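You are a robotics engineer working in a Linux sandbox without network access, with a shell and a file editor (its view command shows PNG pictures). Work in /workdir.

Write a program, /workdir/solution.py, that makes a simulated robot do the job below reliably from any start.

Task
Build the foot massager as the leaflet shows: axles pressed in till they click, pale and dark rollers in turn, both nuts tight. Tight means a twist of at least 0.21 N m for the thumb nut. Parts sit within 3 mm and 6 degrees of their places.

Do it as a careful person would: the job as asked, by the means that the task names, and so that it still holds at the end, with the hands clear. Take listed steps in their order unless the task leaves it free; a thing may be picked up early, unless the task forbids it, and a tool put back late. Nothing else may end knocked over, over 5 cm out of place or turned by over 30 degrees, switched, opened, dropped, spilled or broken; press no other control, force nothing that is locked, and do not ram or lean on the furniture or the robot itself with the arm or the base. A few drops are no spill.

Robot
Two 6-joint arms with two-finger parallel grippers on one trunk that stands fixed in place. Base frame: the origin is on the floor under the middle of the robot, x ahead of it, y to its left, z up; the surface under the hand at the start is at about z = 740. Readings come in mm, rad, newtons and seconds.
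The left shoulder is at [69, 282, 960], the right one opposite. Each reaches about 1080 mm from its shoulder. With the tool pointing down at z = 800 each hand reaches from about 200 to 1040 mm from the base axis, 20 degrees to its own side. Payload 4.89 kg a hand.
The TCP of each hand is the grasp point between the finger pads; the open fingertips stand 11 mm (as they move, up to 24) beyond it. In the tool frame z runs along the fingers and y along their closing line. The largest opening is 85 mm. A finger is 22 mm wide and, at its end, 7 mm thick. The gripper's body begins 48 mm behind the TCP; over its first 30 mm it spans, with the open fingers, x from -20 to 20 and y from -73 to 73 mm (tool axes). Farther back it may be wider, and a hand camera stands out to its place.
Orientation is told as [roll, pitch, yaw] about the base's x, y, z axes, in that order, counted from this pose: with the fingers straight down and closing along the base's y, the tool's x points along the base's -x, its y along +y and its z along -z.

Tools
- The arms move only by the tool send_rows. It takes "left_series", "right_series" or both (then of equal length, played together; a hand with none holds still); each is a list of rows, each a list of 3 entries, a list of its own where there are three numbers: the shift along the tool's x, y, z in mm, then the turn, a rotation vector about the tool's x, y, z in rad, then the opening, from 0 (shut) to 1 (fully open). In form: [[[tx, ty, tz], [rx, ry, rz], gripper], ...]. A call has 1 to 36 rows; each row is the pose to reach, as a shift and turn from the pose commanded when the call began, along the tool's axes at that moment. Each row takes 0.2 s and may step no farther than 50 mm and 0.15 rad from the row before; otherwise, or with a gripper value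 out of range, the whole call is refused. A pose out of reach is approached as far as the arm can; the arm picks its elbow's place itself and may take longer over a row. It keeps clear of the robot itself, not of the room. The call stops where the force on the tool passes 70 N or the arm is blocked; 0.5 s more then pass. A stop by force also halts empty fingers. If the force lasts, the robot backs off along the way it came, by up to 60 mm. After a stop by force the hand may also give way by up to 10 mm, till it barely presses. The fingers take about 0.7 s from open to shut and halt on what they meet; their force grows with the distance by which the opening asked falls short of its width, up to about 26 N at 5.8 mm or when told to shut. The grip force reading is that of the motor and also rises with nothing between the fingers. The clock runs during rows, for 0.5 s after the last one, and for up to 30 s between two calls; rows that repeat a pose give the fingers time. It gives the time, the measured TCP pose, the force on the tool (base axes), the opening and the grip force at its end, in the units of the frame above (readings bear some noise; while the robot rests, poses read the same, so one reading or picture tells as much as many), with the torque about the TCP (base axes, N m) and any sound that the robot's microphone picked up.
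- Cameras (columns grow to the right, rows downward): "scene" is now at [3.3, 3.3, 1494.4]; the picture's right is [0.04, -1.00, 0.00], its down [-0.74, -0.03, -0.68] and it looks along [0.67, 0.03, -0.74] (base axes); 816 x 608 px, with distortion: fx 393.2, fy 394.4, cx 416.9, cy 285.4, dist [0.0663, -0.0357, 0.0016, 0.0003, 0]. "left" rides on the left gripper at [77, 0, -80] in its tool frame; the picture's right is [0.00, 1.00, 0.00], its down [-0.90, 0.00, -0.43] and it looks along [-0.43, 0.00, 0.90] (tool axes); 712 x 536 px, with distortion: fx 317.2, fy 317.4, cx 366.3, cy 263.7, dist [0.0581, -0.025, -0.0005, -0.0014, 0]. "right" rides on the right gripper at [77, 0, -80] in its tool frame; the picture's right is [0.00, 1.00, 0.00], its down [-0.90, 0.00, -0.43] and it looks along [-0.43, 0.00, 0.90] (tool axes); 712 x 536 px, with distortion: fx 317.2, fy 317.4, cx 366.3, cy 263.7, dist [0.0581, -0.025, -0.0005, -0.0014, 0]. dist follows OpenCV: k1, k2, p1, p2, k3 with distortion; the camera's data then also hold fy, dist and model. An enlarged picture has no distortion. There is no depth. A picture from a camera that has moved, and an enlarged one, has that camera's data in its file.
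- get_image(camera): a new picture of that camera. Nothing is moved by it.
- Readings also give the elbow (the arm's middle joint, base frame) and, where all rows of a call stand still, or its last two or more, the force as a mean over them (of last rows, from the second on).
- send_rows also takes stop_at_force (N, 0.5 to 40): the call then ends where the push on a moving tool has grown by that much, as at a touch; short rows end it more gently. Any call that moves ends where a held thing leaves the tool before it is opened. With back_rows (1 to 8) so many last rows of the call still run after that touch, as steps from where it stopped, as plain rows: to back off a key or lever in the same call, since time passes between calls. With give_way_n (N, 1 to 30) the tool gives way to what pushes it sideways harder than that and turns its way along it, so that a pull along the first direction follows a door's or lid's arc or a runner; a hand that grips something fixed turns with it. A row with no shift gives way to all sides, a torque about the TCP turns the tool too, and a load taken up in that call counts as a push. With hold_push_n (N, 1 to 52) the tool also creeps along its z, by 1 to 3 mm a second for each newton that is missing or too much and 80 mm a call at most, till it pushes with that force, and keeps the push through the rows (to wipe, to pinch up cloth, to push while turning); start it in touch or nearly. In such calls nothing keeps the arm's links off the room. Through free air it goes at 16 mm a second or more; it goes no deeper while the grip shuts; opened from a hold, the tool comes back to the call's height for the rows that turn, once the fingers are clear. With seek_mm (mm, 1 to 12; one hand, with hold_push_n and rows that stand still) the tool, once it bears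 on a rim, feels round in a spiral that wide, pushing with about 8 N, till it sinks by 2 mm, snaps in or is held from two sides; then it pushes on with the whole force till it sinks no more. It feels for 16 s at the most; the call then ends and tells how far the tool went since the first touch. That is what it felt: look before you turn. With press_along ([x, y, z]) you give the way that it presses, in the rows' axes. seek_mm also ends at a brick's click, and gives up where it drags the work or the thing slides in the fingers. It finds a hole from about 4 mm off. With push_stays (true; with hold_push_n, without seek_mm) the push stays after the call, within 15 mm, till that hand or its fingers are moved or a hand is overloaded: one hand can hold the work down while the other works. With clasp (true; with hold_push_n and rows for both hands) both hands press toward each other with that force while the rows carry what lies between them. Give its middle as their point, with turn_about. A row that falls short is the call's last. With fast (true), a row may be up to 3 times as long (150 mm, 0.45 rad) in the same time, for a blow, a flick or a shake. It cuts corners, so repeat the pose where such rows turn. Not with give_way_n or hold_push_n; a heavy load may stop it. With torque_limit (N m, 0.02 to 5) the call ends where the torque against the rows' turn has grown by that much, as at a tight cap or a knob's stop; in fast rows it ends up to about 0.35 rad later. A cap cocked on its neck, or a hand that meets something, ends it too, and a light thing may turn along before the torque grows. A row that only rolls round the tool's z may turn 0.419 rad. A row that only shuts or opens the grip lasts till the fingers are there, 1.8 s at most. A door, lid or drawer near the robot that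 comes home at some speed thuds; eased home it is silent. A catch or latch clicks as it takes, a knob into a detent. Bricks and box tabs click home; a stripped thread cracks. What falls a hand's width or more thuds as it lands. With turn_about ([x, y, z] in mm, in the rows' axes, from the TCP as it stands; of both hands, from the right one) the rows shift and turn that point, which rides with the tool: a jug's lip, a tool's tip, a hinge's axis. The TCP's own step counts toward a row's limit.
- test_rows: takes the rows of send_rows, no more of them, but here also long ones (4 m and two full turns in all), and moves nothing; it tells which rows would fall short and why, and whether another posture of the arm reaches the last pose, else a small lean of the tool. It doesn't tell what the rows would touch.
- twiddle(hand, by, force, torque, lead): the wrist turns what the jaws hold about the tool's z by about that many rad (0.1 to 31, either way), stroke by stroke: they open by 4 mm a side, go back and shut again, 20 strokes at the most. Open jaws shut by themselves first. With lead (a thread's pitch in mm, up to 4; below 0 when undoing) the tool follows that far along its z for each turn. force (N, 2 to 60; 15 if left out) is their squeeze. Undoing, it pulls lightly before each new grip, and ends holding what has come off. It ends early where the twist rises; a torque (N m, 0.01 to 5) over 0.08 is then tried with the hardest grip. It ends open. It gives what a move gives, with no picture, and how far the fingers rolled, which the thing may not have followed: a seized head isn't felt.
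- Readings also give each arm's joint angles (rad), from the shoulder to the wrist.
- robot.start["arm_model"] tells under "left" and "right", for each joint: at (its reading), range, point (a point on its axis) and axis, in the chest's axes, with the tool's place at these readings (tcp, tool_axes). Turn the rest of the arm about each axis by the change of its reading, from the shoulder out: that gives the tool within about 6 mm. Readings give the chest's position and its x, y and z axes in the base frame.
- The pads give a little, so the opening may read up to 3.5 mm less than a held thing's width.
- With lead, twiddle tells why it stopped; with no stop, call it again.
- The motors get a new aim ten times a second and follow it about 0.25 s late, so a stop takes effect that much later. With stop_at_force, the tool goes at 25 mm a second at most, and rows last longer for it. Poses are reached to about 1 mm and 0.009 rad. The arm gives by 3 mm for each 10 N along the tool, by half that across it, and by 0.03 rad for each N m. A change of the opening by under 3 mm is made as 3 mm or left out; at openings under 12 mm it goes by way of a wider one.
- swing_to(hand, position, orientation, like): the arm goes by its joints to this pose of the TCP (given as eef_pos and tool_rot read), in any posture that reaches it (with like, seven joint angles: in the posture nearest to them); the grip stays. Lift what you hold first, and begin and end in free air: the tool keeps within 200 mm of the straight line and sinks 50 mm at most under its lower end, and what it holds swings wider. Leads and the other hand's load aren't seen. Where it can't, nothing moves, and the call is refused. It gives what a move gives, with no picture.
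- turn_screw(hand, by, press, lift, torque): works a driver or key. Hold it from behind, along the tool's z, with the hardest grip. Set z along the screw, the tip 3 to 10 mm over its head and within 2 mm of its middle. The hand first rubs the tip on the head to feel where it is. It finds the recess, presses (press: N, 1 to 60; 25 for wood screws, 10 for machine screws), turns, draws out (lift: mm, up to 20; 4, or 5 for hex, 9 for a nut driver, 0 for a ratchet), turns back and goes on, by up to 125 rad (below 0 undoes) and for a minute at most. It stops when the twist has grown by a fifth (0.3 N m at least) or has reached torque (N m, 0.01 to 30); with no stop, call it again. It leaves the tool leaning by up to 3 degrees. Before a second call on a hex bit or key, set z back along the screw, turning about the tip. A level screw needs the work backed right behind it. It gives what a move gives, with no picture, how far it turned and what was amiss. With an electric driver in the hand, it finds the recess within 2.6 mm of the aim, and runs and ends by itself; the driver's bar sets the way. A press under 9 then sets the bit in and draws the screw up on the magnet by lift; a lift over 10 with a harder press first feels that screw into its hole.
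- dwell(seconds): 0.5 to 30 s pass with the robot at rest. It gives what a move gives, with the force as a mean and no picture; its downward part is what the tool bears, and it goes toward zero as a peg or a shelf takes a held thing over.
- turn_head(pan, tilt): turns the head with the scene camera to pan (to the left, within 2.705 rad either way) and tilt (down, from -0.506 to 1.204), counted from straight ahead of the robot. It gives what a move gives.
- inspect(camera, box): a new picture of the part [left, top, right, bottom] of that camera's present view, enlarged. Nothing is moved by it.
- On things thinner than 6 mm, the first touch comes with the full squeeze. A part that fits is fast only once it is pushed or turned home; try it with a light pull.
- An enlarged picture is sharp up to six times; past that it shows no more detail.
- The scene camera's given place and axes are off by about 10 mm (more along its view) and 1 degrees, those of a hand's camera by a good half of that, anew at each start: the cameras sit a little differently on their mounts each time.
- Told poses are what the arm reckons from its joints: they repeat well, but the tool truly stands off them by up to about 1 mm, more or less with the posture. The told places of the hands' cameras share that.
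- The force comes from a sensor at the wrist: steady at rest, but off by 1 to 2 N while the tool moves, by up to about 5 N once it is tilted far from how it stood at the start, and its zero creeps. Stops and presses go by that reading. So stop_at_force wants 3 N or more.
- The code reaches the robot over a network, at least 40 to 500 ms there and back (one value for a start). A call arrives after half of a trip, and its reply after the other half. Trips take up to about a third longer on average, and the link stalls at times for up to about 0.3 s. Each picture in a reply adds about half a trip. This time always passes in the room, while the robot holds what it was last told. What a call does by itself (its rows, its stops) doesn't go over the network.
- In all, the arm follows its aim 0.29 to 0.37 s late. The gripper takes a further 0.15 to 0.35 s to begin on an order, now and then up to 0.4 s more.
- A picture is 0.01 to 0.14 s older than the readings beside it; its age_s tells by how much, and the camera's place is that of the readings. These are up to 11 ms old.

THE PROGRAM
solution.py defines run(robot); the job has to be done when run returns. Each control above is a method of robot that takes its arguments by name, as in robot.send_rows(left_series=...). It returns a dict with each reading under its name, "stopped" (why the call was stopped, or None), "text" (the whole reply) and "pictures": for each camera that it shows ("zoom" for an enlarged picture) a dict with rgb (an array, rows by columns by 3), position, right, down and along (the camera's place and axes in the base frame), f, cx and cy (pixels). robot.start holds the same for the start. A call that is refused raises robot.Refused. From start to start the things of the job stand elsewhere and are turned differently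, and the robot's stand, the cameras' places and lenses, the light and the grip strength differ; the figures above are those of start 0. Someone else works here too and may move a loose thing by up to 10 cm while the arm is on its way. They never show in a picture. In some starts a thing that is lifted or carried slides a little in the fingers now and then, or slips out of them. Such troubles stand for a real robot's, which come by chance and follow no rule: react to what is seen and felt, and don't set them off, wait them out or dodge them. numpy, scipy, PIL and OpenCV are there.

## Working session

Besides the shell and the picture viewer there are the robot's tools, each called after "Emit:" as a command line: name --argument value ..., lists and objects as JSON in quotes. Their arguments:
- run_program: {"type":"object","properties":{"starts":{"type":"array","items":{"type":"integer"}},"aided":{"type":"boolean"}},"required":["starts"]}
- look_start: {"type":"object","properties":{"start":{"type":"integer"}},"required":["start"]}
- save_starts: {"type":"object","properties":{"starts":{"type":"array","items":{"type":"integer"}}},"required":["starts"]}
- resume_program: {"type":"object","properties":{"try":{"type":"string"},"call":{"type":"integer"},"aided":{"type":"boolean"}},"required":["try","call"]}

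Start 0 reads:
time: 0.0
left_eef_pos: [515.1, 314.1, 1054.7]
left_tool_rot: [0.0, -0.002, -0.002]
left_wrist_force: [0.0, 0.0, 0.0]
left_moment: [0.0, 0.0, 0.0]
left_width: 85.1
left_gripper_force: 0.0
left_joint angles: [-0.063, -0.082, 0.0, 1.878, 1.796, 1.571, -0.063]
left_elbow: [26.0, 410.9, 1384.0]
right_eef_pos: [623.9, -144.3, 1056.0]
right_tool_rot: [0.0, 0.0, 0.0]
right_wrist_force: [0.0, 0.0, 0.0]
right_moment: [0.0, 0.0, 0.0]
right_width: 85.1
right_gripper_force: 0.0
right_joint angles: [0.239, 0.305, 0.0, 1.44, 1.744, 1.571, 0.239]
right_elbow: [182.1, -383.0, 1365.1]
chest position: [0.1, 0.1, 960.0]
chest axes: [[1.0, -0.0004, 0.0], [0.0004, 1.0, 0.0], [0.0, 0.0, 1.0]]
head pan, tilt: [0.037, 0.829]
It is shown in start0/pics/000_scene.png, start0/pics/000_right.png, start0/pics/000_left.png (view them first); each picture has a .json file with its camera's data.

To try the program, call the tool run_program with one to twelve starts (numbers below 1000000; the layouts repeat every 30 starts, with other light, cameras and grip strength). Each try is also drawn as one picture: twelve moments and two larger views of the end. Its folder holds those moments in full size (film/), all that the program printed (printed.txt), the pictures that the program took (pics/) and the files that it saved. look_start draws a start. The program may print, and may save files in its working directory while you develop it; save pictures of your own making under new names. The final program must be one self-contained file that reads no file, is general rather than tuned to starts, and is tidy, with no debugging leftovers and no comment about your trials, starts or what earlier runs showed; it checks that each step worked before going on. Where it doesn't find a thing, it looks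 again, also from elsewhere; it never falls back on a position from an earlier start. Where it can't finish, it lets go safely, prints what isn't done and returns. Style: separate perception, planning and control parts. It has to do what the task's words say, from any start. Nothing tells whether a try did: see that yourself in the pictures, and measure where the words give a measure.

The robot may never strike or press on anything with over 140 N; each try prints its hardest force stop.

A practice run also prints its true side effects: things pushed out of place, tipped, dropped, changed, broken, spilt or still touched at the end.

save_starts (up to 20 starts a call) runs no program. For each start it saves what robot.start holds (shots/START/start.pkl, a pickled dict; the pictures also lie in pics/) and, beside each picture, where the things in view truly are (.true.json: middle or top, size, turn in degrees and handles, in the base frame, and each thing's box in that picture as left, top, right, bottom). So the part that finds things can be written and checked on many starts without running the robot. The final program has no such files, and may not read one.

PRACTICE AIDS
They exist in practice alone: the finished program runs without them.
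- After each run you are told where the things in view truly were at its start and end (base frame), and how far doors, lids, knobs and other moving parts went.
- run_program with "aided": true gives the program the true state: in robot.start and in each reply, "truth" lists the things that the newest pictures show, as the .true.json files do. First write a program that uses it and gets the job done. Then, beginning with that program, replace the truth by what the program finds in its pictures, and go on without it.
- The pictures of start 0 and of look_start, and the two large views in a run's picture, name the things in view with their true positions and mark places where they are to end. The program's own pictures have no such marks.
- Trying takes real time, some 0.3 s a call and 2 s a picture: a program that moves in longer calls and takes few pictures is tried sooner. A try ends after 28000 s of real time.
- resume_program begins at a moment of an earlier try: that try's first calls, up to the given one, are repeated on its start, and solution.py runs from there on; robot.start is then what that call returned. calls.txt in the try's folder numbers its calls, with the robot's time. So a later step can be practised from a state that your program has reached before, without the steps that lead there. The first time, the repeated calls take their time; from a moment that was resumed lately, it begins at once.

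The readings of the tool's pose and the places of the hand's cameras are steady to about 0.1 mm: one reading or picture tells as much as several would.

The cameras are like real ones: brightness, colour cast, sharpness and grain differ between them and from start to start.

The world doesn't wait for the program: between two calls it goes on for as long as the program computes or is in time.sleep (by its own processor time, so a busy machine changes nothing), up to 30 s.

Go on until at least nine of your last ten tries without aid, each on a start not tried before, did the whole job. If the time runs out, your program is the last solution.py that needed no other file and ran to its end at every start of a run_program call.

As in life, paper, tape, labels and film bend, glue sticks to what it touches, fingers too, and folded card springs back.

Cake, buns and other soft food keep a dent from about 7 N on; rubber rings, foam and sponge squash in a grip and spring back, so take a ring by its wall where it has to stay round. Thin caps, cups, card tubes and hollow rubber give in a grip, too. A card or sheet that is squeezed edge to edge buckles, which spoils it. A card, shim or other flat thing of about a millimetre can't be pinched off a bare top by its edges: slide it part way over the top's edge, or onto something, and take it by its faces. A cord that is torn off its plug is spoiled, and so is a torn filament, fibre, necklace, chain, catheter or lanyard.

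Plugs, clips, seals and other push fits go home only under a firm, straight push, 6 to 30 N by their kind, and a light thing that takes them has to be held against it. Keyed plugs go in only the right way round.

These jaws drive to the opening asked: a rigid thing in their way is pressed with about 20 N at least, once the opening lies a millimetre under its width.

```bash
cd /workdir; ls -laR . | head -50; cat start0/pics/*.json; nproc; free -g; python3 -c "import cv2, scipy, numpy, sys; print(cv2.__version__, scipy.__version__, numpy.__version__, sys.version)"
```

```text
.:
total 16
drwxr-xr-x  4 agent agent 4096 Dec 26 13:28 .
drwxr-xr-x 22 root  root  4096 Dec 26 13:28 ..
drwxr-xr-x  2 agent agent 4096 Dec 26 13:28 pics
drwxr-xr-x  3 agent agent 4096 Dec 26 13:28 start0

./pics:
total 8
drwxr-xr-x 2 agent agent 4096 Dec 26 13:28 .
drwxr-xr-x 4 agent agent 4096 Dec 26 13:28 ..

./start0:
total 12
drwxr-xr-x 3 agent agent 4096 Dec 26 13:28 .
drwxr-xr-x 4 agent agent 4096 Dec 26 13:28 ..
drwxr-xr-x 2 agent agent 4096 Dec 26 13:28 pics

./start0/pics:
total 1736
drwxr-xr-x 2 agent agent   4096 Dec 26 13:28 .
drwxr-xr-x 3 agent agent   4096 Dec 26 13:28 ..
-rw-r--r-- 1 agent agent    273 Jan  1  1970 000_left.json
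-rw-r--r-- 1 agent agent 463913 Jan  1  1970 000_left.png
-rw-r--r-- 1 agent agent    272 Jan  1  1970 000_right.json
-rw-r--r-- 1 agent agent 520166 Jan  1  1970 000_right.png
-rw-r--r-- 1 agent agent    268 Jan  1  1970 000_scene.json
-rw-r--r-- 1 agent agent 768378 Jan  1  1970 000_scene.png
{"position": [437.7, 314.3, 1133.4], "right": [0.0015, 1.0, 0.0003], "down": [0.9029, -0.0014, 0.4299], "along": [0.4299, -0.0004, -0.9029], "f": 317.2, "cx": 366.3, "cy": 263.7, "fy": 317.4, "dist": [0.0581, -0.025, -0.0005, -0.0014, 0], "model": "radial", "age_s": 0.035}{"position": [547.2, -144.0, 1135.8], "right": [0.0008, 1.0, 0.0007], "down": [0.9035, -0.001, 0.4286], "along": [0.4286, 0.0003, -0.9035], "f": 317.2, "cx": 366.3, "cy": 263.7, "fy": 317.4, "dist": [0.0581, -0.025, -0.0005, -0.0014, 0], "model": "radial", "age_s": 0.022}{"position": [3.3, 3.3, 1494.4], "right": [0.037, -0.9993, 0.0], "down": [-0.7371, -0.0273, -0.6752], "along": [0.6748, 0.025, -0.7376], "f": 393.2, "cx": 416.9, "cy": 285.4, "fy": 394.4, "dist": [0.0663, -0.0357, 0.0016, 0.0003, 0], "model": "radial", "age_s": 0.044}2
               total        used        free      shared  buff/cache   available
Mem:               3           0           3           0           0           3
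Swap:              0           0           0
4.12.0 1.16.1 2.3.5 3.13.15 (main, Aug  5 2026, 12:25:43) [GCC 15.3.0]
```

View /workdir/start0/pics/000_scene.png

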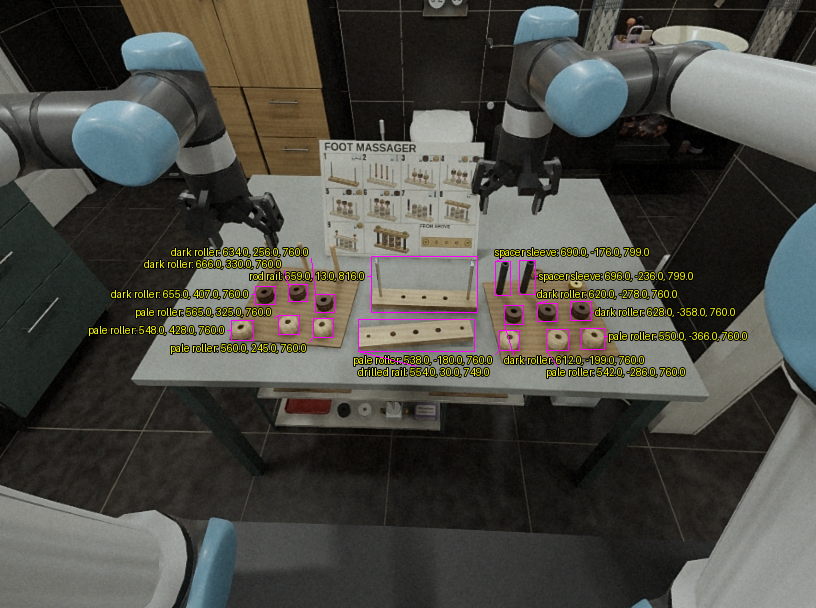

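View /workdir/start0/pics/000_right.png

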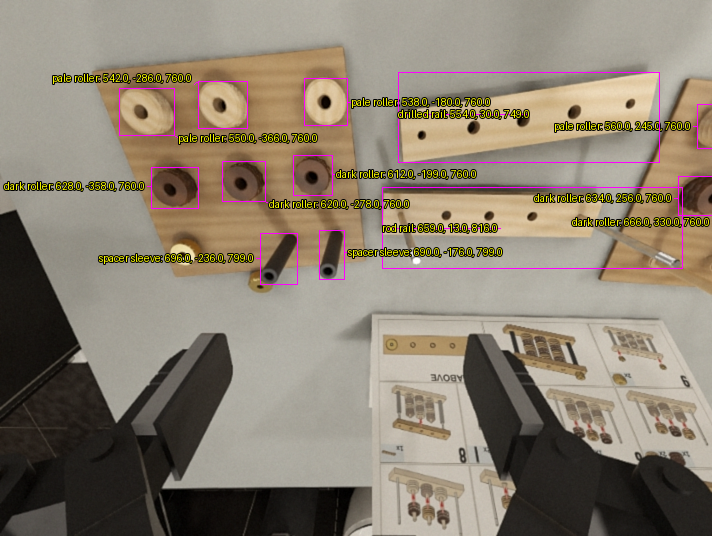

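View /workdir/start0/pics/000_left.png

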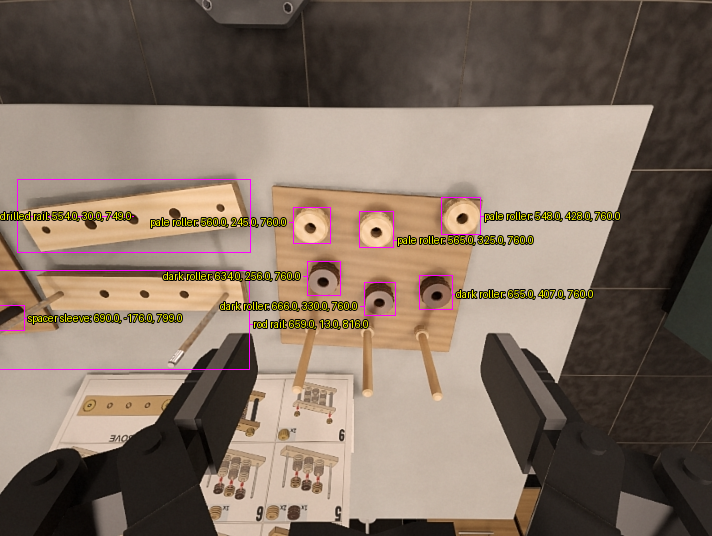

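Emit:
save_starts --starts '[0,1,2,3,4,5,6,7,8,9,10,11]'

```text
shots/0: start.pkl, pics/000_scene.true.json, pics/000_right.true.json, pics/000_left.true.json
shots/1: start.pkl, pics/000_scene.true.json, pics/000_right.true.json, pics/000_left.true.json
shots/2: start.pkl, pics/000_scene.true.json, pics/000_right.true.json, pics/000_left.true.json
shots/3: start.pkl, pics/000_scene.true.json, pics/000_right.true.json, pics/000_left.true.json
shots/4: start.pkl, pics/000_scene.true.json, pics/000_right.true.json, pics/000_left.true.json
shots/5: start.pkl, pics/000_scene.true.json, pics/000_right.true.json, pics/000_left.true.json
shots/6: start.pkl, pics/000_scene.true.json, pics/000_right.true.json, pics/000_left.true.json
shots/7: start.pkl, pics/000_scene.true.json, pics/000_right.true.json, pics/000_left.true.json
shots/8: start.pkl, pics/000_scene.true.json, pics/000_right.true.json, pics/000_left.true.json
shots/9: start.pkl, pics/000_scene.true.json, pics/000_right.true.json, pics/000_left.true.json
shots/10: start.pkl, pics/000_scene.true.json, pics/000_right.true.json, pics/000_left.true.json
shots/11: start.pkl, pics/000_scene.true.json, pics/000_right.true.json, pics/000_left.true.json
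```

```bash
cd /workdir; ls -R shots | head -30; cat shots/0/pics/*.true.json | head -c 12000
```

```text
shots:
0
1
10
11
2
3
4
5
6
7
8
9

shots/0:
pics
start.pkl

shots/0/pics:
000_left.json
000_left.png
000_left.true.json
000_right.json
000_right.png
000_right.true.json
000_scene.json
000_scene.png
000_scene.true.json

shots/1:
{"time_s": 0.0, "things": [{"name": "rod rail", "centre": [659.0, 13.0, 816.0], "size": [260.0, 52.0, 152.0], "yaw": -91.0, "tilt": 0, "foot_top_z": [740.0, 892.0], "box": [-8, 270, 249, 369]}, {"name": "pale roller", "centre": [548.0, 428.0, 760.0], "size": [42.0, 40.0, 24.0], "yaw": -105.0, "tilt": 0, "foot_top_z": [748.0, 772.0], "box": [441, 197, 480, 234]}, {"name": "dark roller", "centre": [612.0, -199.0, 760.0], "size": [42.0, 40.0, 24.0], "yaw": -84.0, "tilt": 0, "foot_top_z": [748.0, 772.0]}, {"name": "pale roller", "centre": [538.0, -180.0, 760.0], "size": [42.0, 40.0, 24.0], "yaw": -146.0, "tilt": 0, "foot_top_z": [748.0, 772.0]}, {"name": "dark roller", "centre": [655.0, 407.0, 760.0], "size": [42.0, 40.0, 24.0], "yaw": 12.0, "tilt": 0, "foot_top_z": [748.0, 772.0], "box": [419, 275, 452, 309]}, {"name": "pale roller", "centre": [565.0, 325.0, 760.0], "size": [42.0, 40.0, 24.0], "yaw": -94.0, "tilt": 0, "foot_top_z": [748.0, 772.0], "box": [359, 211, 393, 247]}, {"name": "dark roller", "centre": [620.0, -278.0, 760.0], "size": [42.0, 40.0, 24.0], "yaw": -84.0, "tilt": 0, "foot_top_z": [748.0, 772.0]}, {"name": "pale roller", "centre": [542.0, -286.0, 760.0], "size": [42.0, 40.0, 24.0], "yaw": -84.0, "tilt": 0, "foot_top_z": [748.0, 772.0]}, {"name": "dark roller", "centre": [666.0, 330.0, 760.0], "size": [42.0, 40.0, 24.0], "yaw": -99.0, "tilt": 0, "foot_top_z": [748.0, 772.0], "box": [364, 282, 395, 315]}, {"name": "pale roller",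 "centre": [560.0, 245.0, 760.0], "size": [42.0, 40.0, 24.0], "yaw": -94.0, "tilt": 0, "foot_top_z": [748.0, 772.0], "box": [293, 207, 330, 243]}, {"name": "dark roller", "centre": [628.0, -358.0, 760.0], "size": [42.0, 40.0, 24.0], "yaw": -84.0, "tilt": 0, "foot_top_z": [748.0, 772.0]}, {"name": "pale roller", "centre": [550.0, -366.0, 760.0], "size": [42.0, 40.0, 24.0], "yaw": -84.0, "tilt": 0, "foot_top_z": [748.0, 772.0]}, {"name": "dark roller", "centre": [634.0, 256.0, 760.0], "size": [42.0, 40.0, 24.0], "yaw": 5.0, "tilt": 0, "foot_top_z": [748.0, 772.0], "box": [307, 261, 340, 295]}, {"name": "spacer sleeve", "centre": [690.0, -176.0, 799.0], "size": [18.0, 17.0, 102.0], "yaw": -84.0, "tilt": 0, "foot_top_z": [748.0, 850.0], "box": [-7, 305, 24, 330]}, {"name": "spacer sleeve", "centre": [696.0, -236.0, 799.0], "size": [18.0, 17.0, 102.0], "yaw": -84.0, "tilt": 0, "foot_top_z": [748.0, 850.0]}, {"name": "drilled rail", "centre": [554.0, 30.0, 749.0], "size": [260.0, 52.0, 18.0], "yaw": -82.0, "tilt": 0, "foot_top_z": [740.0, 758.0], "box": [17, 179, 250, 252]}]}{"time_s": 0.0, "things": [{"name": "rod rail", "centre": [659.0, 13.0, 816.0], "size": [260.0, 52.0, 152.0], "yaw": -91.0, "tilt": 0, "foot_top_z": [740.0, 892.0], "box": [382, 187, 682, 268]}, {"name": "pale roller", "centre": [548.0, 428.0, 760.0], "size": [42.0, 40.0, 24.0], "yaw": -105.0, "tilt": 0, "foot_top_z": [748.0, 772.0]}, {"name": "dark roller", "centre": [612.0, -199.0, 760.0], "size": [42.0, 40.0, 24.0], "yaw": -84.0, "tilt": 0, "foot_top_z": [748.0, 772.0], "box": [293, 155, 332, 195]}, {"name": "pale roller", "centre": [538.0, -180.0, 760.0], "size": [42.0, 40.0, 24.0], "yaw": -146.0, "tilt": 0, "foot_top_z": [748.0, 772.0], "box": [304, 78, 347, 125]}, {"name": "dark roller", "centre": [655.0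, 407.0, 760.0], "size": [42.0, 40.0, 24.0], "yaw": 12.0, "tilt": 0, "foot_top_z": [748.0, 772.0]}, {"name": "pale roller", "centre": [565.0, 325.0, 760.0], "size": [42.0, 40.0, 24.0], "yaw": -94.0, "tilt": 0, "foot_top_z": [748.0, 772.0]}, {"name": "dark roller", "centre": [620.0, -278.0, 760.0], "size": [42.0, 40.0, 24.0], "yaw": -84.0, "tilt": 0, "foot_top_z": [748.0, 772.0], "box": [222, 161, 265, 201]}, {"name": "pale roller", "centre": [542.0, -286.0, 760.0], "size": [42.0, 40.0, 24.0], "yaw": -84.0, "tilt": 0, "foot_top_z": [748.0, 772.0], "box": [198, 81, 247, 128]}, {"name": "dark roller", "centre": [666.0, 330.0, 760.0], "size": [42.0, 40.0, 24.0], "yaw": -99.0, "tilt": 0, "foot_top_z": [748.0, 772.0], "box": [727, 210, 737, 235]}, {"name": "pale roller", "centre": [560.0, 245.0, 760.0], "size": [42.0, 40.0, 24.0], "yaw": -94.0, "tilt": 0, "foot_top_z": [748.0, 772.0], "box": [697, 104, 736, 148]}, {"name": "dark roller", "centre": [628.0, -358.0, 760.0], "size": [42.0, 40.0, 24.0], "yaw": -84.0, "tilt": 0, "foot_top_z": [748.0, 772.0], "box": [151, 167, 198, 208]}, {"name": "pale roller", "centre": [550.0, -366.0, 760.0], "size": [42.0, 40.0, 24.0], "yaw": -84.0, "tilt": 0, "foot_top_z": [748.0, 772.0], "box": [119, 88, 174, 135]}, {"name": "dark roller", "centre": [634.0, 256.0, 760.0], "size": [42.0, 40.0, 24.0], "yaw": 5.0, "tilt": 0, "foot_top_z": [748.0, 772.0], "box": [678, 176, 733, 215]}, {"name": "spacer sleeve", "centre": [690.0, -176.0, 799.0], "size": [18.0, 17.0, 102.0], "yaw": -84.0, "tilt": 0, "foot_top_z": [748.0, 850.0], "box": [319, 230, 344, 279]}, {"name": "spacer sleeve", "centre": [696.0, -236.0, 799.0], "size": [18.0, 17.0, 102.0], "yaw": -84.0, "tilt": 0, "foot_top_z": [748.0, 850.0], "box": [260, 233, 297, 284]}, {"name": "drilled rail",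 "centre": [554.0, 30.0, 749.0], "size": [260.0, 52.0, 18.0], "yaw": -82.0, "tilt": 0, "foot_top_z": [740.0, 758.0], "box": [398, 72, 659, 162]}]}{"time_s": 0.0, "things": [{"name": "rod rail", "centre": [659.0, 13.0, 816.0], "size": [260.0, 52.0, 152.0], "yaw": -91.0, "tilt": 0, "foot_top_z": [740.0, 892.0], "box": [371, 256, 477, 312]}, {"name": "pale roller", "centre": [548.0, 428.0, 760.0], "size": [42.0, 40.0, 24.0], "yaw": -105.0, "tilt": 0, "foot_top_z": [748.0, 772.0], "box": [231, 320, 253, 340]}, {"name": "dark roller", "centre": [612.0, -199.0, 760.0], "size": [42.0, 40.0, 24.0], "yaw": -84.0, "tilt": 0, "foot_top_z": [748.0, 772.0], "box": [504, 305, 523, 324]}, {"name": "pale roller", "centre": [538.0, -180.0, 760.0], "size": [42.0, 40.0, 24.0], "yaw": -146.0, "tilt": 0, "foot_top_z": [748.0, 772.0], "box": [499, 330, 519, 350]}, {"name": "dark roller", "centre": [655.0, 407.0, 760.0], "size": [42.0, 40.0, 24.0], "yaw": 12.0, "tilt": 0, "foot_top_z": [748.0, 772.0], "box": [255, 286, 275, 304]}, {"name": "pale roller", "centre": [565.0, 325.0, 760.0], "size": [42.0, 40.0, 24.0], "yaw": -94.0, "tilt": 0, "foot_top_z": [748.0, 772.0], "box": [278, 315, 299, 334]}, {"name": "dark roller", "centre": [620.0, -278.0, 760.0], "size": [42.0, 40.0, 24.0], "yaw": -84.0, "tilt": 0, "foot_top_z": [748.0, 772.0], "box": [537, 303, 557, 321]}, {"name": "pale roller", "centre": [542.0, -286.0, 760.0], "size": [42.0, 40.0, 24.0], "yaw": -84.0, "tilt": 0, "foot_top_z": [748.0, 772.0], "box": [546, 329, 568, 350]}, {"name": "dark roller", "centre": [666.0, 330.0, 760.0], "size": [42.0, 40.0, 24.0], "yaw": -99.0, "tilt": 0, "foot_top_z": [748.0, 772.0], "box": [288, 284, 307, 301]}, {"name": "pale roller", "centre": [560.0, 245.0, 760.0], "size": [42.0, 40.0, 24.0], "yaw": -94.0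, "tilt": 0, "foot_top_z": [748.0, 772.0], "box": [313, 318, 333, 337]}, {"name": "dark roller", "centre": [628.0, -358.0, 760.0], "size": [42.0, 40.0, 24.0], "yaw": -84.0, "tilt": 0, "foot_top_z": [748.0, 772.0], "box": [570, 301, 591, 320]}, {"name": "pale roller", "centre": [550.0, -366.0, 760.0], "size": [42.0, 40.0, 24.0], "yaw": -84.0, "tilt": 0, "foot_top_z": [748.0, 772.0], "box": [581, 328, 604, 349]}, {"name": "dark roller", "centre": [634.0, 256.0, 760.0], "size": [42.0, 40.0, 24.0], "yaw": 5.0, "tilt": 0, "foot_top_z": [748.0, 772.0], "box": [315, 294, 334, 312]}, {"name": "spacer sleeve", "centre": [690.0, -176.0, 799.0], "size": [18.0, 17.0, 102.0], "yaw": -84.0, "tilt": 0, "foot_top_z": [748.0, 850.0], "box": [495, 261, 510, 295]}, {"name": "spacer sleeve", "centre": [696.0, -236.0, 799.0], "size": [18.0, 17.0, 102.0], "yaw": -84.0, "tilt": 0, "foot_top_z": [748.0, 850.0], "box": [519, 260, 535, 294]}, {"name": "drilled rail", "centre": [554.0, 30.0, 749.0], "size": [260.0, 52.0, 18.0], "yaw": -82.0, "tilt": 0, "foot_top_z": [740.0, 758.0], "box": [358, 319, 474, 351]}]}
```

```bash
cd /workdir; python3 -c "
import pickle
s=pickle.load(open('shots/0/start.pkl','rb'))
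for k,v in s.items():
    if k=='pictures':
        for c,p in v.items(): print(c,{a:(b if a!='rgb' else b.shape) for a,b in p.items()})
    else: print(k,repr(v))
"
cat > solution.py <<'E'
import numpy as np, cv2
def run(robot):
    def zoom(cam, box, name):
        r = robot.inspect(camera=cam, box=box)
        p = r['pictures']['zoom']
        print(name, {a:(b if a!='rgb' else b.shape) for a,b in p.items()})
        cv2.imwrite(name+'.png', p['rgb'][:,:,::-1])
        return r
    r=zoom('scene',[315,135,490,260],'z_leaf')
    print(r['text'])
    zoom('scene',[318,150,410,220],'z_leaf1')
    zoom('scene',[398,150,490,220],'z_leaf2')
    zoom('scene',[318,195,410,260],'z_leaf3')
    zoom('scene',[398,195,490,260],'z_leaf4')
    zoom('scene',[350,245,490,355],'z_rails')
    zoom('scene',[475,245,620,360],'z_rb')
    zoom('scene',[220,235,365,355],'z_lb')
    zoom('right',[150,210,350,310],'z_nuts')
    zoom('right',[370,300,712,536],'z_leafr')
    zoom('left',[280,300,460,410],'z_axles')
E
```

```text
stopped None
text 'time: 0.0\nleft_eef_pos: [515.1, 314.1, 1054.7]\nleft_tool_rot: [0.0, -0.002, -0.002]\nleft_wrist_force: [0.0, 0.0, 0.0]\nleft_moment: [0.0, 0.0, 0.0]\nleft_width: 85.1\nleft_gripper_force: 0.0\nleft_joint angles: [-0.063, -0.082, 0.0, 1.878, 1.796, 1.571, -0.063]\nleft_elbow: [26.0, 410.9, 1384.0]\nright_eef_pos: [623.9, -144.3, 1056.0]\nright_tool_rot: [0.0, 0.0, 0.0]\nright_wrist_force: [0.0, 0.0, 0.0]\nright_moment: [0.0, 0.0, 0.0]\nright_width: 85.1\nright_gripper_force: 0.0\nright_joint angles: [0.239, 0.305, 0.0, 1.44, 1.744, 1.571, 0.239]\nright_elbow: [182.1, -383.0, 1365.1]\nchest position: [0.1, 0.1, 960.0]\nchest axes: [[1.0, -0.0004, 0.0], [0.0004, 1.0, 0.0], [0.0, 0.0, 1.0]]\nhead pan, tilt: [0.037, 0.829]'
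time 0.0
left_eef_pos [515.1, 314.1, 1054.7]
left_tool_rot [0.0, -0.002, -0.002]
left_wrist_force [0.0, 0.0, 0.0]
left_moment [0.0, 0.0, 0.0]
left_width 85.1
left_gripper_force 0.0
left_joint angles [-0.063, -0.082, 0.0, 1.878, 1.796, 1.571, -0.063]
left_elbow [26.0, 410.9, 1384.0]
right_eef_pos [623.9, -144.3, 1056.0]
right_tool_rot [0.0, 0.0, 0.0]
right_wrist_force [0.0, 0.0, 0.0]
right_moment [0.0, 0.0, 0.0]
right_width 85.1
right_gripper_force 0.0
right_joint angles [0.239, 0.305, 0.0, 1.44, 1.744, 1.571, 0.239]
right_elbow [182.1, -383.0, 1365.1]
chest position [0.1, 0.1, 960.0]
chest axes [[1.0, -0.0004, 0.0], [0.0004, 1.0, 0.0], [0.0, 0.0, 1.0]]
head pan, tilt [0.037, 0.829]
scene {'position': array([   3.3,    3.3, 1494.4]), 'right': array([ 0.037 , -0.9993,  0.    ]), 'down': array([-0.7371, -0.0273, -0.6752]), 'along': array([ 0.6748,  0.025 , -0.7376]), 'f': 393.2, 'cx': 416.9, 'cy': 285.4, 'fy': 394.4, 'dist': array([ 0.0663, -0.0357,  0.0016,  0.0003,  0.    ]), 'model': 'radial', 'age_s': 0.044, 'rgb': (608, 816, 3)}
right {'position': array([ 547.2, -144. , 1135.8]), 'right': array([8.e-04, 1.e+00, 7.e-04]), 'down': array([ 0.9035, -0.001 ,  0.4286]), 'along': array([ 4.286e-01,  3.000e-04, -9.035e-01]), 'f': 317.2, 'cx': 366.3, 'cy': 263.7, 'fy': 317.4, 'dist': array([ 0.0581, -0.025 , -0.0005, -0.0014,  0.    ]), 'model': 'radial', 'age_s': 0.022, 'rgb': (536, 712, 3)}
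left {'position': array([ 437.7,  314.3, 1133.4]), 'right': array([1.5e-03, 1.0e+00, 3.0e-04]), 'down': array([ 0.9029, -0.0014,  0.4299]), 'along': array([ 4.299e-01, -4.000e-04, -9.029e-01]), 'f': 317.2, 'cx': 366.3, 'cy': 263.7, 'fy': 317.4, 'dist': array([ 0.0581, -0.025 , -0.0005, -0.0014,  0.    ]), 'model': 'radial', 'age_s': 0.035, 'rgb': (536, 712, 3)}
arm_model {'left': {'at': [-0.06283, -0.08255, 0.0, 1.87728, 1.79577, 1.5708, -0.06336], 'range': [[-2.96706, 2.96706], [-1.65806, 1.95477], [0.0, 0.0], [0.03491, 2.86234], [-1.15192, 4.76475], [-2.96706, 2.96706], [-3.05433, 3.05433]], 'point': [[60.0, 420.0, 0.0], [68.7, 282.3, 0.0], [68.7, 282.3, 0.0], [25.5, 410.8, 423.6], [406.9, 434.8, 336.5], [414.9, 308.0, 336.5], [514.8, 314.3, 236.6]], 'axis': [[0.0, 0.0, -1.0], [-0.0627, 0.998, 0.0], [0.0, 0.0, 0.0], [-0.0627, 0.998, 0.0], [0.0627, -0.998, 0.0], [0.998, 0.0627, 0.001], [-0.001, -0.0001, 1.0]], 'slides': [False, False, False, False, False, False, False], 'tcp': [515.0, 314.3, 94.5], 'tool_axes': [[-1.0, 0.0006, -0.001], [0.0006, 1.0, 0.0001], [0.001, 0.0001, -1.0]]}, 'right': {'at': [0.23963, 0.30456, 0.0, 1.43955, 1.74393, 1.5701, 0.23963], 'range': [[-2.96706, 2.96706], [-1.65806, 1.95477], [0.0, 0.0], [0.03491, 2.86234], [-1.15192, 4.76475], [-2.96706, 2.96706], [-3.05433, 3.05433]], 'point': [[60.0, -420.0, 0.0], [27.3, -285.9, 0.0], [27.3, -285.9, 0.0], [182.2, -383.0, 405.4], [557.2, -291.3, 337.8], [527.1, -167.9, 337.8], [624.2, -144.1, 237.8]], 'axis': [[0.0, 0.0, 1.0], [-0.2373, 0.9714, 0.0], [0.0, 0.0, 0.0], [-0.2373, 0.9714, 0.0], [0.2373, -0.9714, 0.0], [-0.9714, -0.2373, 0.0001], [-0.0003, 0.0006, -1.0]], 'slides': [False, False, False, False, False, False, False], 'tcp': [624.2, -144.1, 95.8], 'tool_axes': [[-1.0, 0.0, 0.0003], [0.0, 1.0,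 0.0006], [-0.0003, 0.0006, -1.0]]}}
```

Emit:
run_program --starts '[0]'

```text
start 0: the program ran to its end; ended at 2 s after 11 calls; force stops 0; side effects: none; picture: runs/002_start0/film.png
truly, at the start (base frame, mm): rod rail middle [659.0, 13.0, 816.0], turned -91.0 degrees; pale roller middle [548.0, 428.0, 760.0], turned -105.0 degrees; dark roller middle [612.0, -199.0, 760.0], turned -84.0 degrees; pale roller middle [538.0, -180.0, 760.0], turned -146.0 degrees; dark roller middle [655.0, 407.0, 760.0], turned 12.0 degrees; pale roller middle [565.0, 325.0, 760.0], turned -94.0 degrees; dark roller middle [620.0, -278.0, 760.0], turned -84.0 degrees; pale roller middle [542.0, -286.0, 760.0], turned -84.0 degrees; dark roller middle [666.0, 330.0, 760.0], turned -99.0 degrees; pale roller middle [560.0, 245.0, 760.0], turned -94.0 degrees; dark roller middle [628.0, -358.0, 760.0], turned -84.0 degrees; pale roller middle [550.0, -366.0, 760.0], turned -84.0 degrees; dark roller middle [634.0, 256.0, 760.0], turned 5.0 degrees; spacer sleeve middle [690.0, -176.0, 799.0], turned -84.0 degrees; spacer sleeve middle [696.0, -236.0, 799.0], turned -84.0 degrees; drilled rail middle [554.0, 30.0, 749.0], turned -82.0 degrees
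truly, at the end (base frame, mm): rod rail middle [659.0, 13.0, 816.0], turned -91.0 degrees; pale roller middle [548.0, 428.0, 760.0], turned -105.0 degrees; dark roller middle [612.0, -199.0, 760.0], turned -84.0 degrees; pale roller middle [538.0, -180.0, 760.0], turned -146.0 degrees; dark roller middle [655.0, 407.0, 760.0], turned 12.0 degrees; pale roller middle [565.0, 325.0, 760.0], turned -94.0 degrees; dark roller middle [620.0, -278.0, 760.0], turned -84.0 degrees; pale roller middle [542.0, -286.0, 760.0], turned -84.0 degrees; dark roller middle [666.0, 330.0, 760.0], turned -99.0 degrees; pale roller middle [560.0, 245.0, 760.0], turned -94.0 degrees; dark roller middle [628.0, -358.0, 760.0], turned -84.0 degrees; pale roller middle [550.0, -366.0, 760.0], turned -84.0 degrees; dark roller middle [634.0, 256.0, 760.0], turned 5.0 degrees; spacer sleeve middle [690.0, -176.0, 799.0], turned -84.0 degrees; spacer sleeve middle [696.0, -236.0, 799.0], turned -84.0 degrees; drilled rail middle [554.0, 30.0, 749.0], turned -82.0 degrees
,  0.0253, -0.7376]), 'f': 3436.2, 'cx': 868.0, 'cy': 1172.7, 'age_s': 0.032, 'rgb': (606, 816, 3)}
z_leaf2 {'position': array([   3.3,    3.3, 1494.4]), 'right': array([ 0.0374, -0.9993,  0.    ]), 'down': array([-0.7371, -0.0276, -0.6752]), 'along': array([ 0.6748,  0.0253, -0.7376]), 'f': 3440.4, 'cx': 171.8, 'cy': 1174.1, 'age_s': 0.023, 'rgb': (606, 816, 3)}
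z_leaf3 {'position': array([   3.3,    3.4, 1494.4]), 'right': array([ 0.0374, -0.9993,  0.    ]), 'down': array([-0.7371, -0.0276, -0.6752]), 'along': array([ 0.6748,  0.0253, -0.7376]), 'f': 3500.2, 'cx': 877.0, 'cy': 815.2, 'age_s': 0.027, 'rgb': (606, 816, 3)}
z_leaf4 {'position': array([   3.3,    3.3, 1494.4]), 'right': array([ 0.0374, -0.9993,  0.    ]), 'down': array([-0.7371, -0.0276, -0.6752]), 'along': array([ 0.6748,  0.0252, -0.7376]), 'f': 3493.7, 'cx': 167.8, 'cy': 814.2, 'age_s': 0.051, 'rgb': (606, 816, 3)}
z_rails {'position': array([   3.3,    3.3, 1494.4]), 'right': array([ 0.0374, -0.9993,  0.    ]), 'down': array([-0.7371, -0.0276, -0.6752]), 'along': array([ 0.6748,  0.0253, -0.7376]), 'f': 2175.5, 'cx': 390.8, 'cy': 222.5, 'age_s': 0.022, 'rgb': (606, 816, 3)}
z_rb {'position': array([   3.3,    3.3, 1494.4]), 'right': array([ 0.0374, -0.9993,  0.    ]), 'down': array([-0.7371, -0.0276, -0.6752]), 'along': array([ 0.6748,  0.0253, -0.7376]), 'f': 2083.7, 'cx': -275.4, 'cy': 213.1, 'age_s': 0.045, 'rgb': (606, 816, 3)}
z_lb {'position': array([   3.3,    3.3, 1494.4]), 'right': array([ 0.0374, -0.9993,  0.    ]), 'down': array([-0.7371, -0.0276, -0.6752]), 'along': array([ 0.6748,  0.0253, -0.7376]), 'f': 1996.3, 'cx': 1032.2, 'cy': 254.5, 'age_s': 0.023, 'rgb': (606, 816, 3)}
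z_nuts {'position': array([ 547.3, -143.8, 1135.8]), 'right': array([8.e-04, 1.e+00, 7.e-04]), 'down': array([ 0.9035, -0.001 ,  0.4286]), 'along': array([ 4.286e-01,  3.000e-04, -9.035e-01]), 'f': 1158.0, 'cx': 771.1, 'cy': 282.6, 'age_s': 0.048, 'rgb': (539, 712, 3)}
z_leafr {'position': array([ 547.3, -143.8, 1135.8]), 'right': array([8.e-04, 1.e+00, 8.e-04]), 'down': array([ 0.9035, -0.001 ,  0.4286]), 'along': array([ 4.286e-01,  3.000e-04, -9.035e-01]), 'f': 670.6, 'cx': -8.0, 'cy': -37.3, 'age_s': 0.038, 'rgb': (539, 712, 3)}
z_axles {'position': array([ 437.5,  314.5, 1133.4]), 'right': array([1.5e-03, 1.0e+00, 3.0e-04]), 'down': array([ 0.9029, -0.0015,  0.4299]), 'along': array([ 4.299e-01, -5.000e-04, -9.029e-01]), 'f': 1260.8, 'cx': 340.9, 'cy': -89.9, 'age_s': 0.042, 'rgb': (539, 712, 3)}
```

```bash
cd /workdir; ls -R runs/002_start0 | head -60; cat runs/002_start0/printed.txt | head -40
```

```text
runs/002_start0:
calls.txt
film
film.png
pics
printed.txt
solution.py
z_axles.png
z_lb.png
z_leaf.png
z_leaf1.png
z_leaf2.png
z_leaf3.png
z_leaf4.png
z_leafr.png
z_nuts.png
z_rails.png
z_rb.png

runs/002_start0/film:
00_0s.png
01_0s.png
02_0s.png
03_0s.png
04_0s.png
05_0s.png
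06_2s.png
07_2s.png
08_2s.png
09_2s.png
10_2s.png
11_2s.png

runs/002_start0/pics:
000_left.json
000_left.png
000_right.json
000_right.png
000_scene.json
000_scene.png
001_zoom.json
001_zoom.png
002_zoom.json
002_zoom.png
003_zoom.json
003_zoom.png
004_zoom.json
004_zoom.png
005_zoom.json
005_zoom.png
006_zoom.json
006_zoom.png
007_zoom.json
007_zoom.png
008_zoom.json
008_zoom.png
009_zoom.json
009_zoom.png
010_zoom.json
010_zoom.png
z_leaf {'position': array([   3.3,    3.4, 1494.4]), 'right': array([ 0.0374, -0.9993,  0.    ]), 'down': array([-0.7371, -0.0276, -0.6752]), 'along': array([ 0.6748,  0.0253, -0.7376]), 'f': 1839.3, 'cx': 474.7, 'cy': 709.9, 'age_s': 0.042, 'rgb': (606, 816, 3)}
4.68 times; it has an f, cx and cy of its own
z_leaf1 {'position': array([   3.3,    3.3, 1494.4]), 'right': array([ 0.0374, -0.9993,  0.    ]), 'down': array([-0.7371, -0.0276, -0.6752]), 'along': array([ 0.6748,  0.0253, -0.7376]), 'f': 3436.2, 'cx': 868.0, 'cy': 1172.7, 'age_s': 0.032, 'rgb': (606, 816, 3)}
z_leaf2 {'position': array([   3.3,    3.3, 1494.4]), 'right': array([ 0.0374, -0.9993,  0.    ]), 'down': array([-0.7371, -0.0276, -0.6752]), 'along': array([ 0.6748,  0.0253, -0.7376]), 'f': 3440.4, 'cx': 171.8, 'cy': 1174.1, 'age_s': 0.023, 'rgb': (606, 816, 3)}
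z_leaf3 {'position': array([   3.3,    3.4, 1494.4]), 'right': array([ 0.0374, -0.9993,  0.    ]), 'down': array([-0.7371, -0.0276, -0.6752]), 'along': array([ 0.6748,  0.0253, -0.7376]), 'f': 3500.2, 'cx': 877.0, 'cy': 815.2, 'age_s': 0.027, 'rgb': (606, 816, 3)}
z_leaf4 {'position': array([   3.3,    3.3, 1494.4]), 'right': array([ 0.0374, -0.9993,  0.    ]), 'down': array([-0.7371, -0.0276, -0.6752]), 'along': array([ 0.6748,  0.0252, -0.7376]), 'f': 3493.7, 'cx': 167.8, 'cy': 814.2, 'age_s': 0.051, 'rgb': (606, 816, 3)}
z_rails {'position': array([   3.3,    3.3, 1494.4]), 'right': array([ 0.0374, -0.9993,  0.    ]), 'down': array([-0.7371, -0.0276, -0.6752]), 'along': array([ 0.6748,  0.0253, -0.7376]), 'f': 2175.5, 'cx': 390.8, 'cy': 222.5, 'age_s': 0.022, 'rgb': (606, 816, 3)}
z_rb {'position': array([   3.3,    3.3, 1494.4]), 'right': array([ 0.0374, -0.9993,  0.    ]), 'down': array([-0.7371, -0.0276, -0.6752]), 'along': array([ 0.6748,  0.0253, -0.7376]), 'f': 2083.7, 'cx': -275.4, 'cy': 213.1, 'age_s': 0.045, 'rgb': (606, 816, 3)}
z_lb {'position': array([   3.3,    3.3, 1494.4]), 'right': array([ 0.0374, -0.9993,  0.    ]), 'down': array([-0.7371, -0.0276, -0.6752]), 'along': array([ 0.6748,  0.0253, -0.7376]), 'f': 1996.3, 'cx': 1032.2, 'cy': 254.5, 'age_s': 0.023, 'rgb': (606, 816, 3)}
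z_nuts {'position': array([ 547.3, -143.8, 1135.8]), 'right': array([8.e-04, 1.e+00, 7.e-04]), 'down': array([ 0.9035, -0.001 ,  0.4286]), 'along': array([ 4.286e-01,  3.000e-04, -9.035e-01]), 'f': 1158.0, 'cx': 771.1, 'cy': 282.6, 'age_s': 0.048, 'rgb': (539, 712, 3)}
z_leafr {'position': array([ 547.3, -143.8, 1135.8]), 'right': array([8.e-04, 1.e+00, 8.e-04]), 'down': array([ 0.9035, -0.001 ,  0.4286]), 'along': array([ 4.286e-01,  3.000e-04, -9.035e-01]), 'f': 670.6, 'cx': -8.0, 'cy': -37.3, 'age_s': 0.038, 'rgb': (539, 712, 3)}
z_axles {'position': array([ 437.5,  314.5, 1133.4]), 'right': array([1.5e-03, 1.0e+00, 3.0e-04]), 'down': array([ 0.9029, -0.0015,  0.4299]), 'along': array([ 4.299e-01, -5.000e-04, -9.029e-01]), 'f': 1260.8, 'cx': 340.9, 'cy': -89.9, 'age_s': 0.042, 'rgb': (539, 712, 3)}
```

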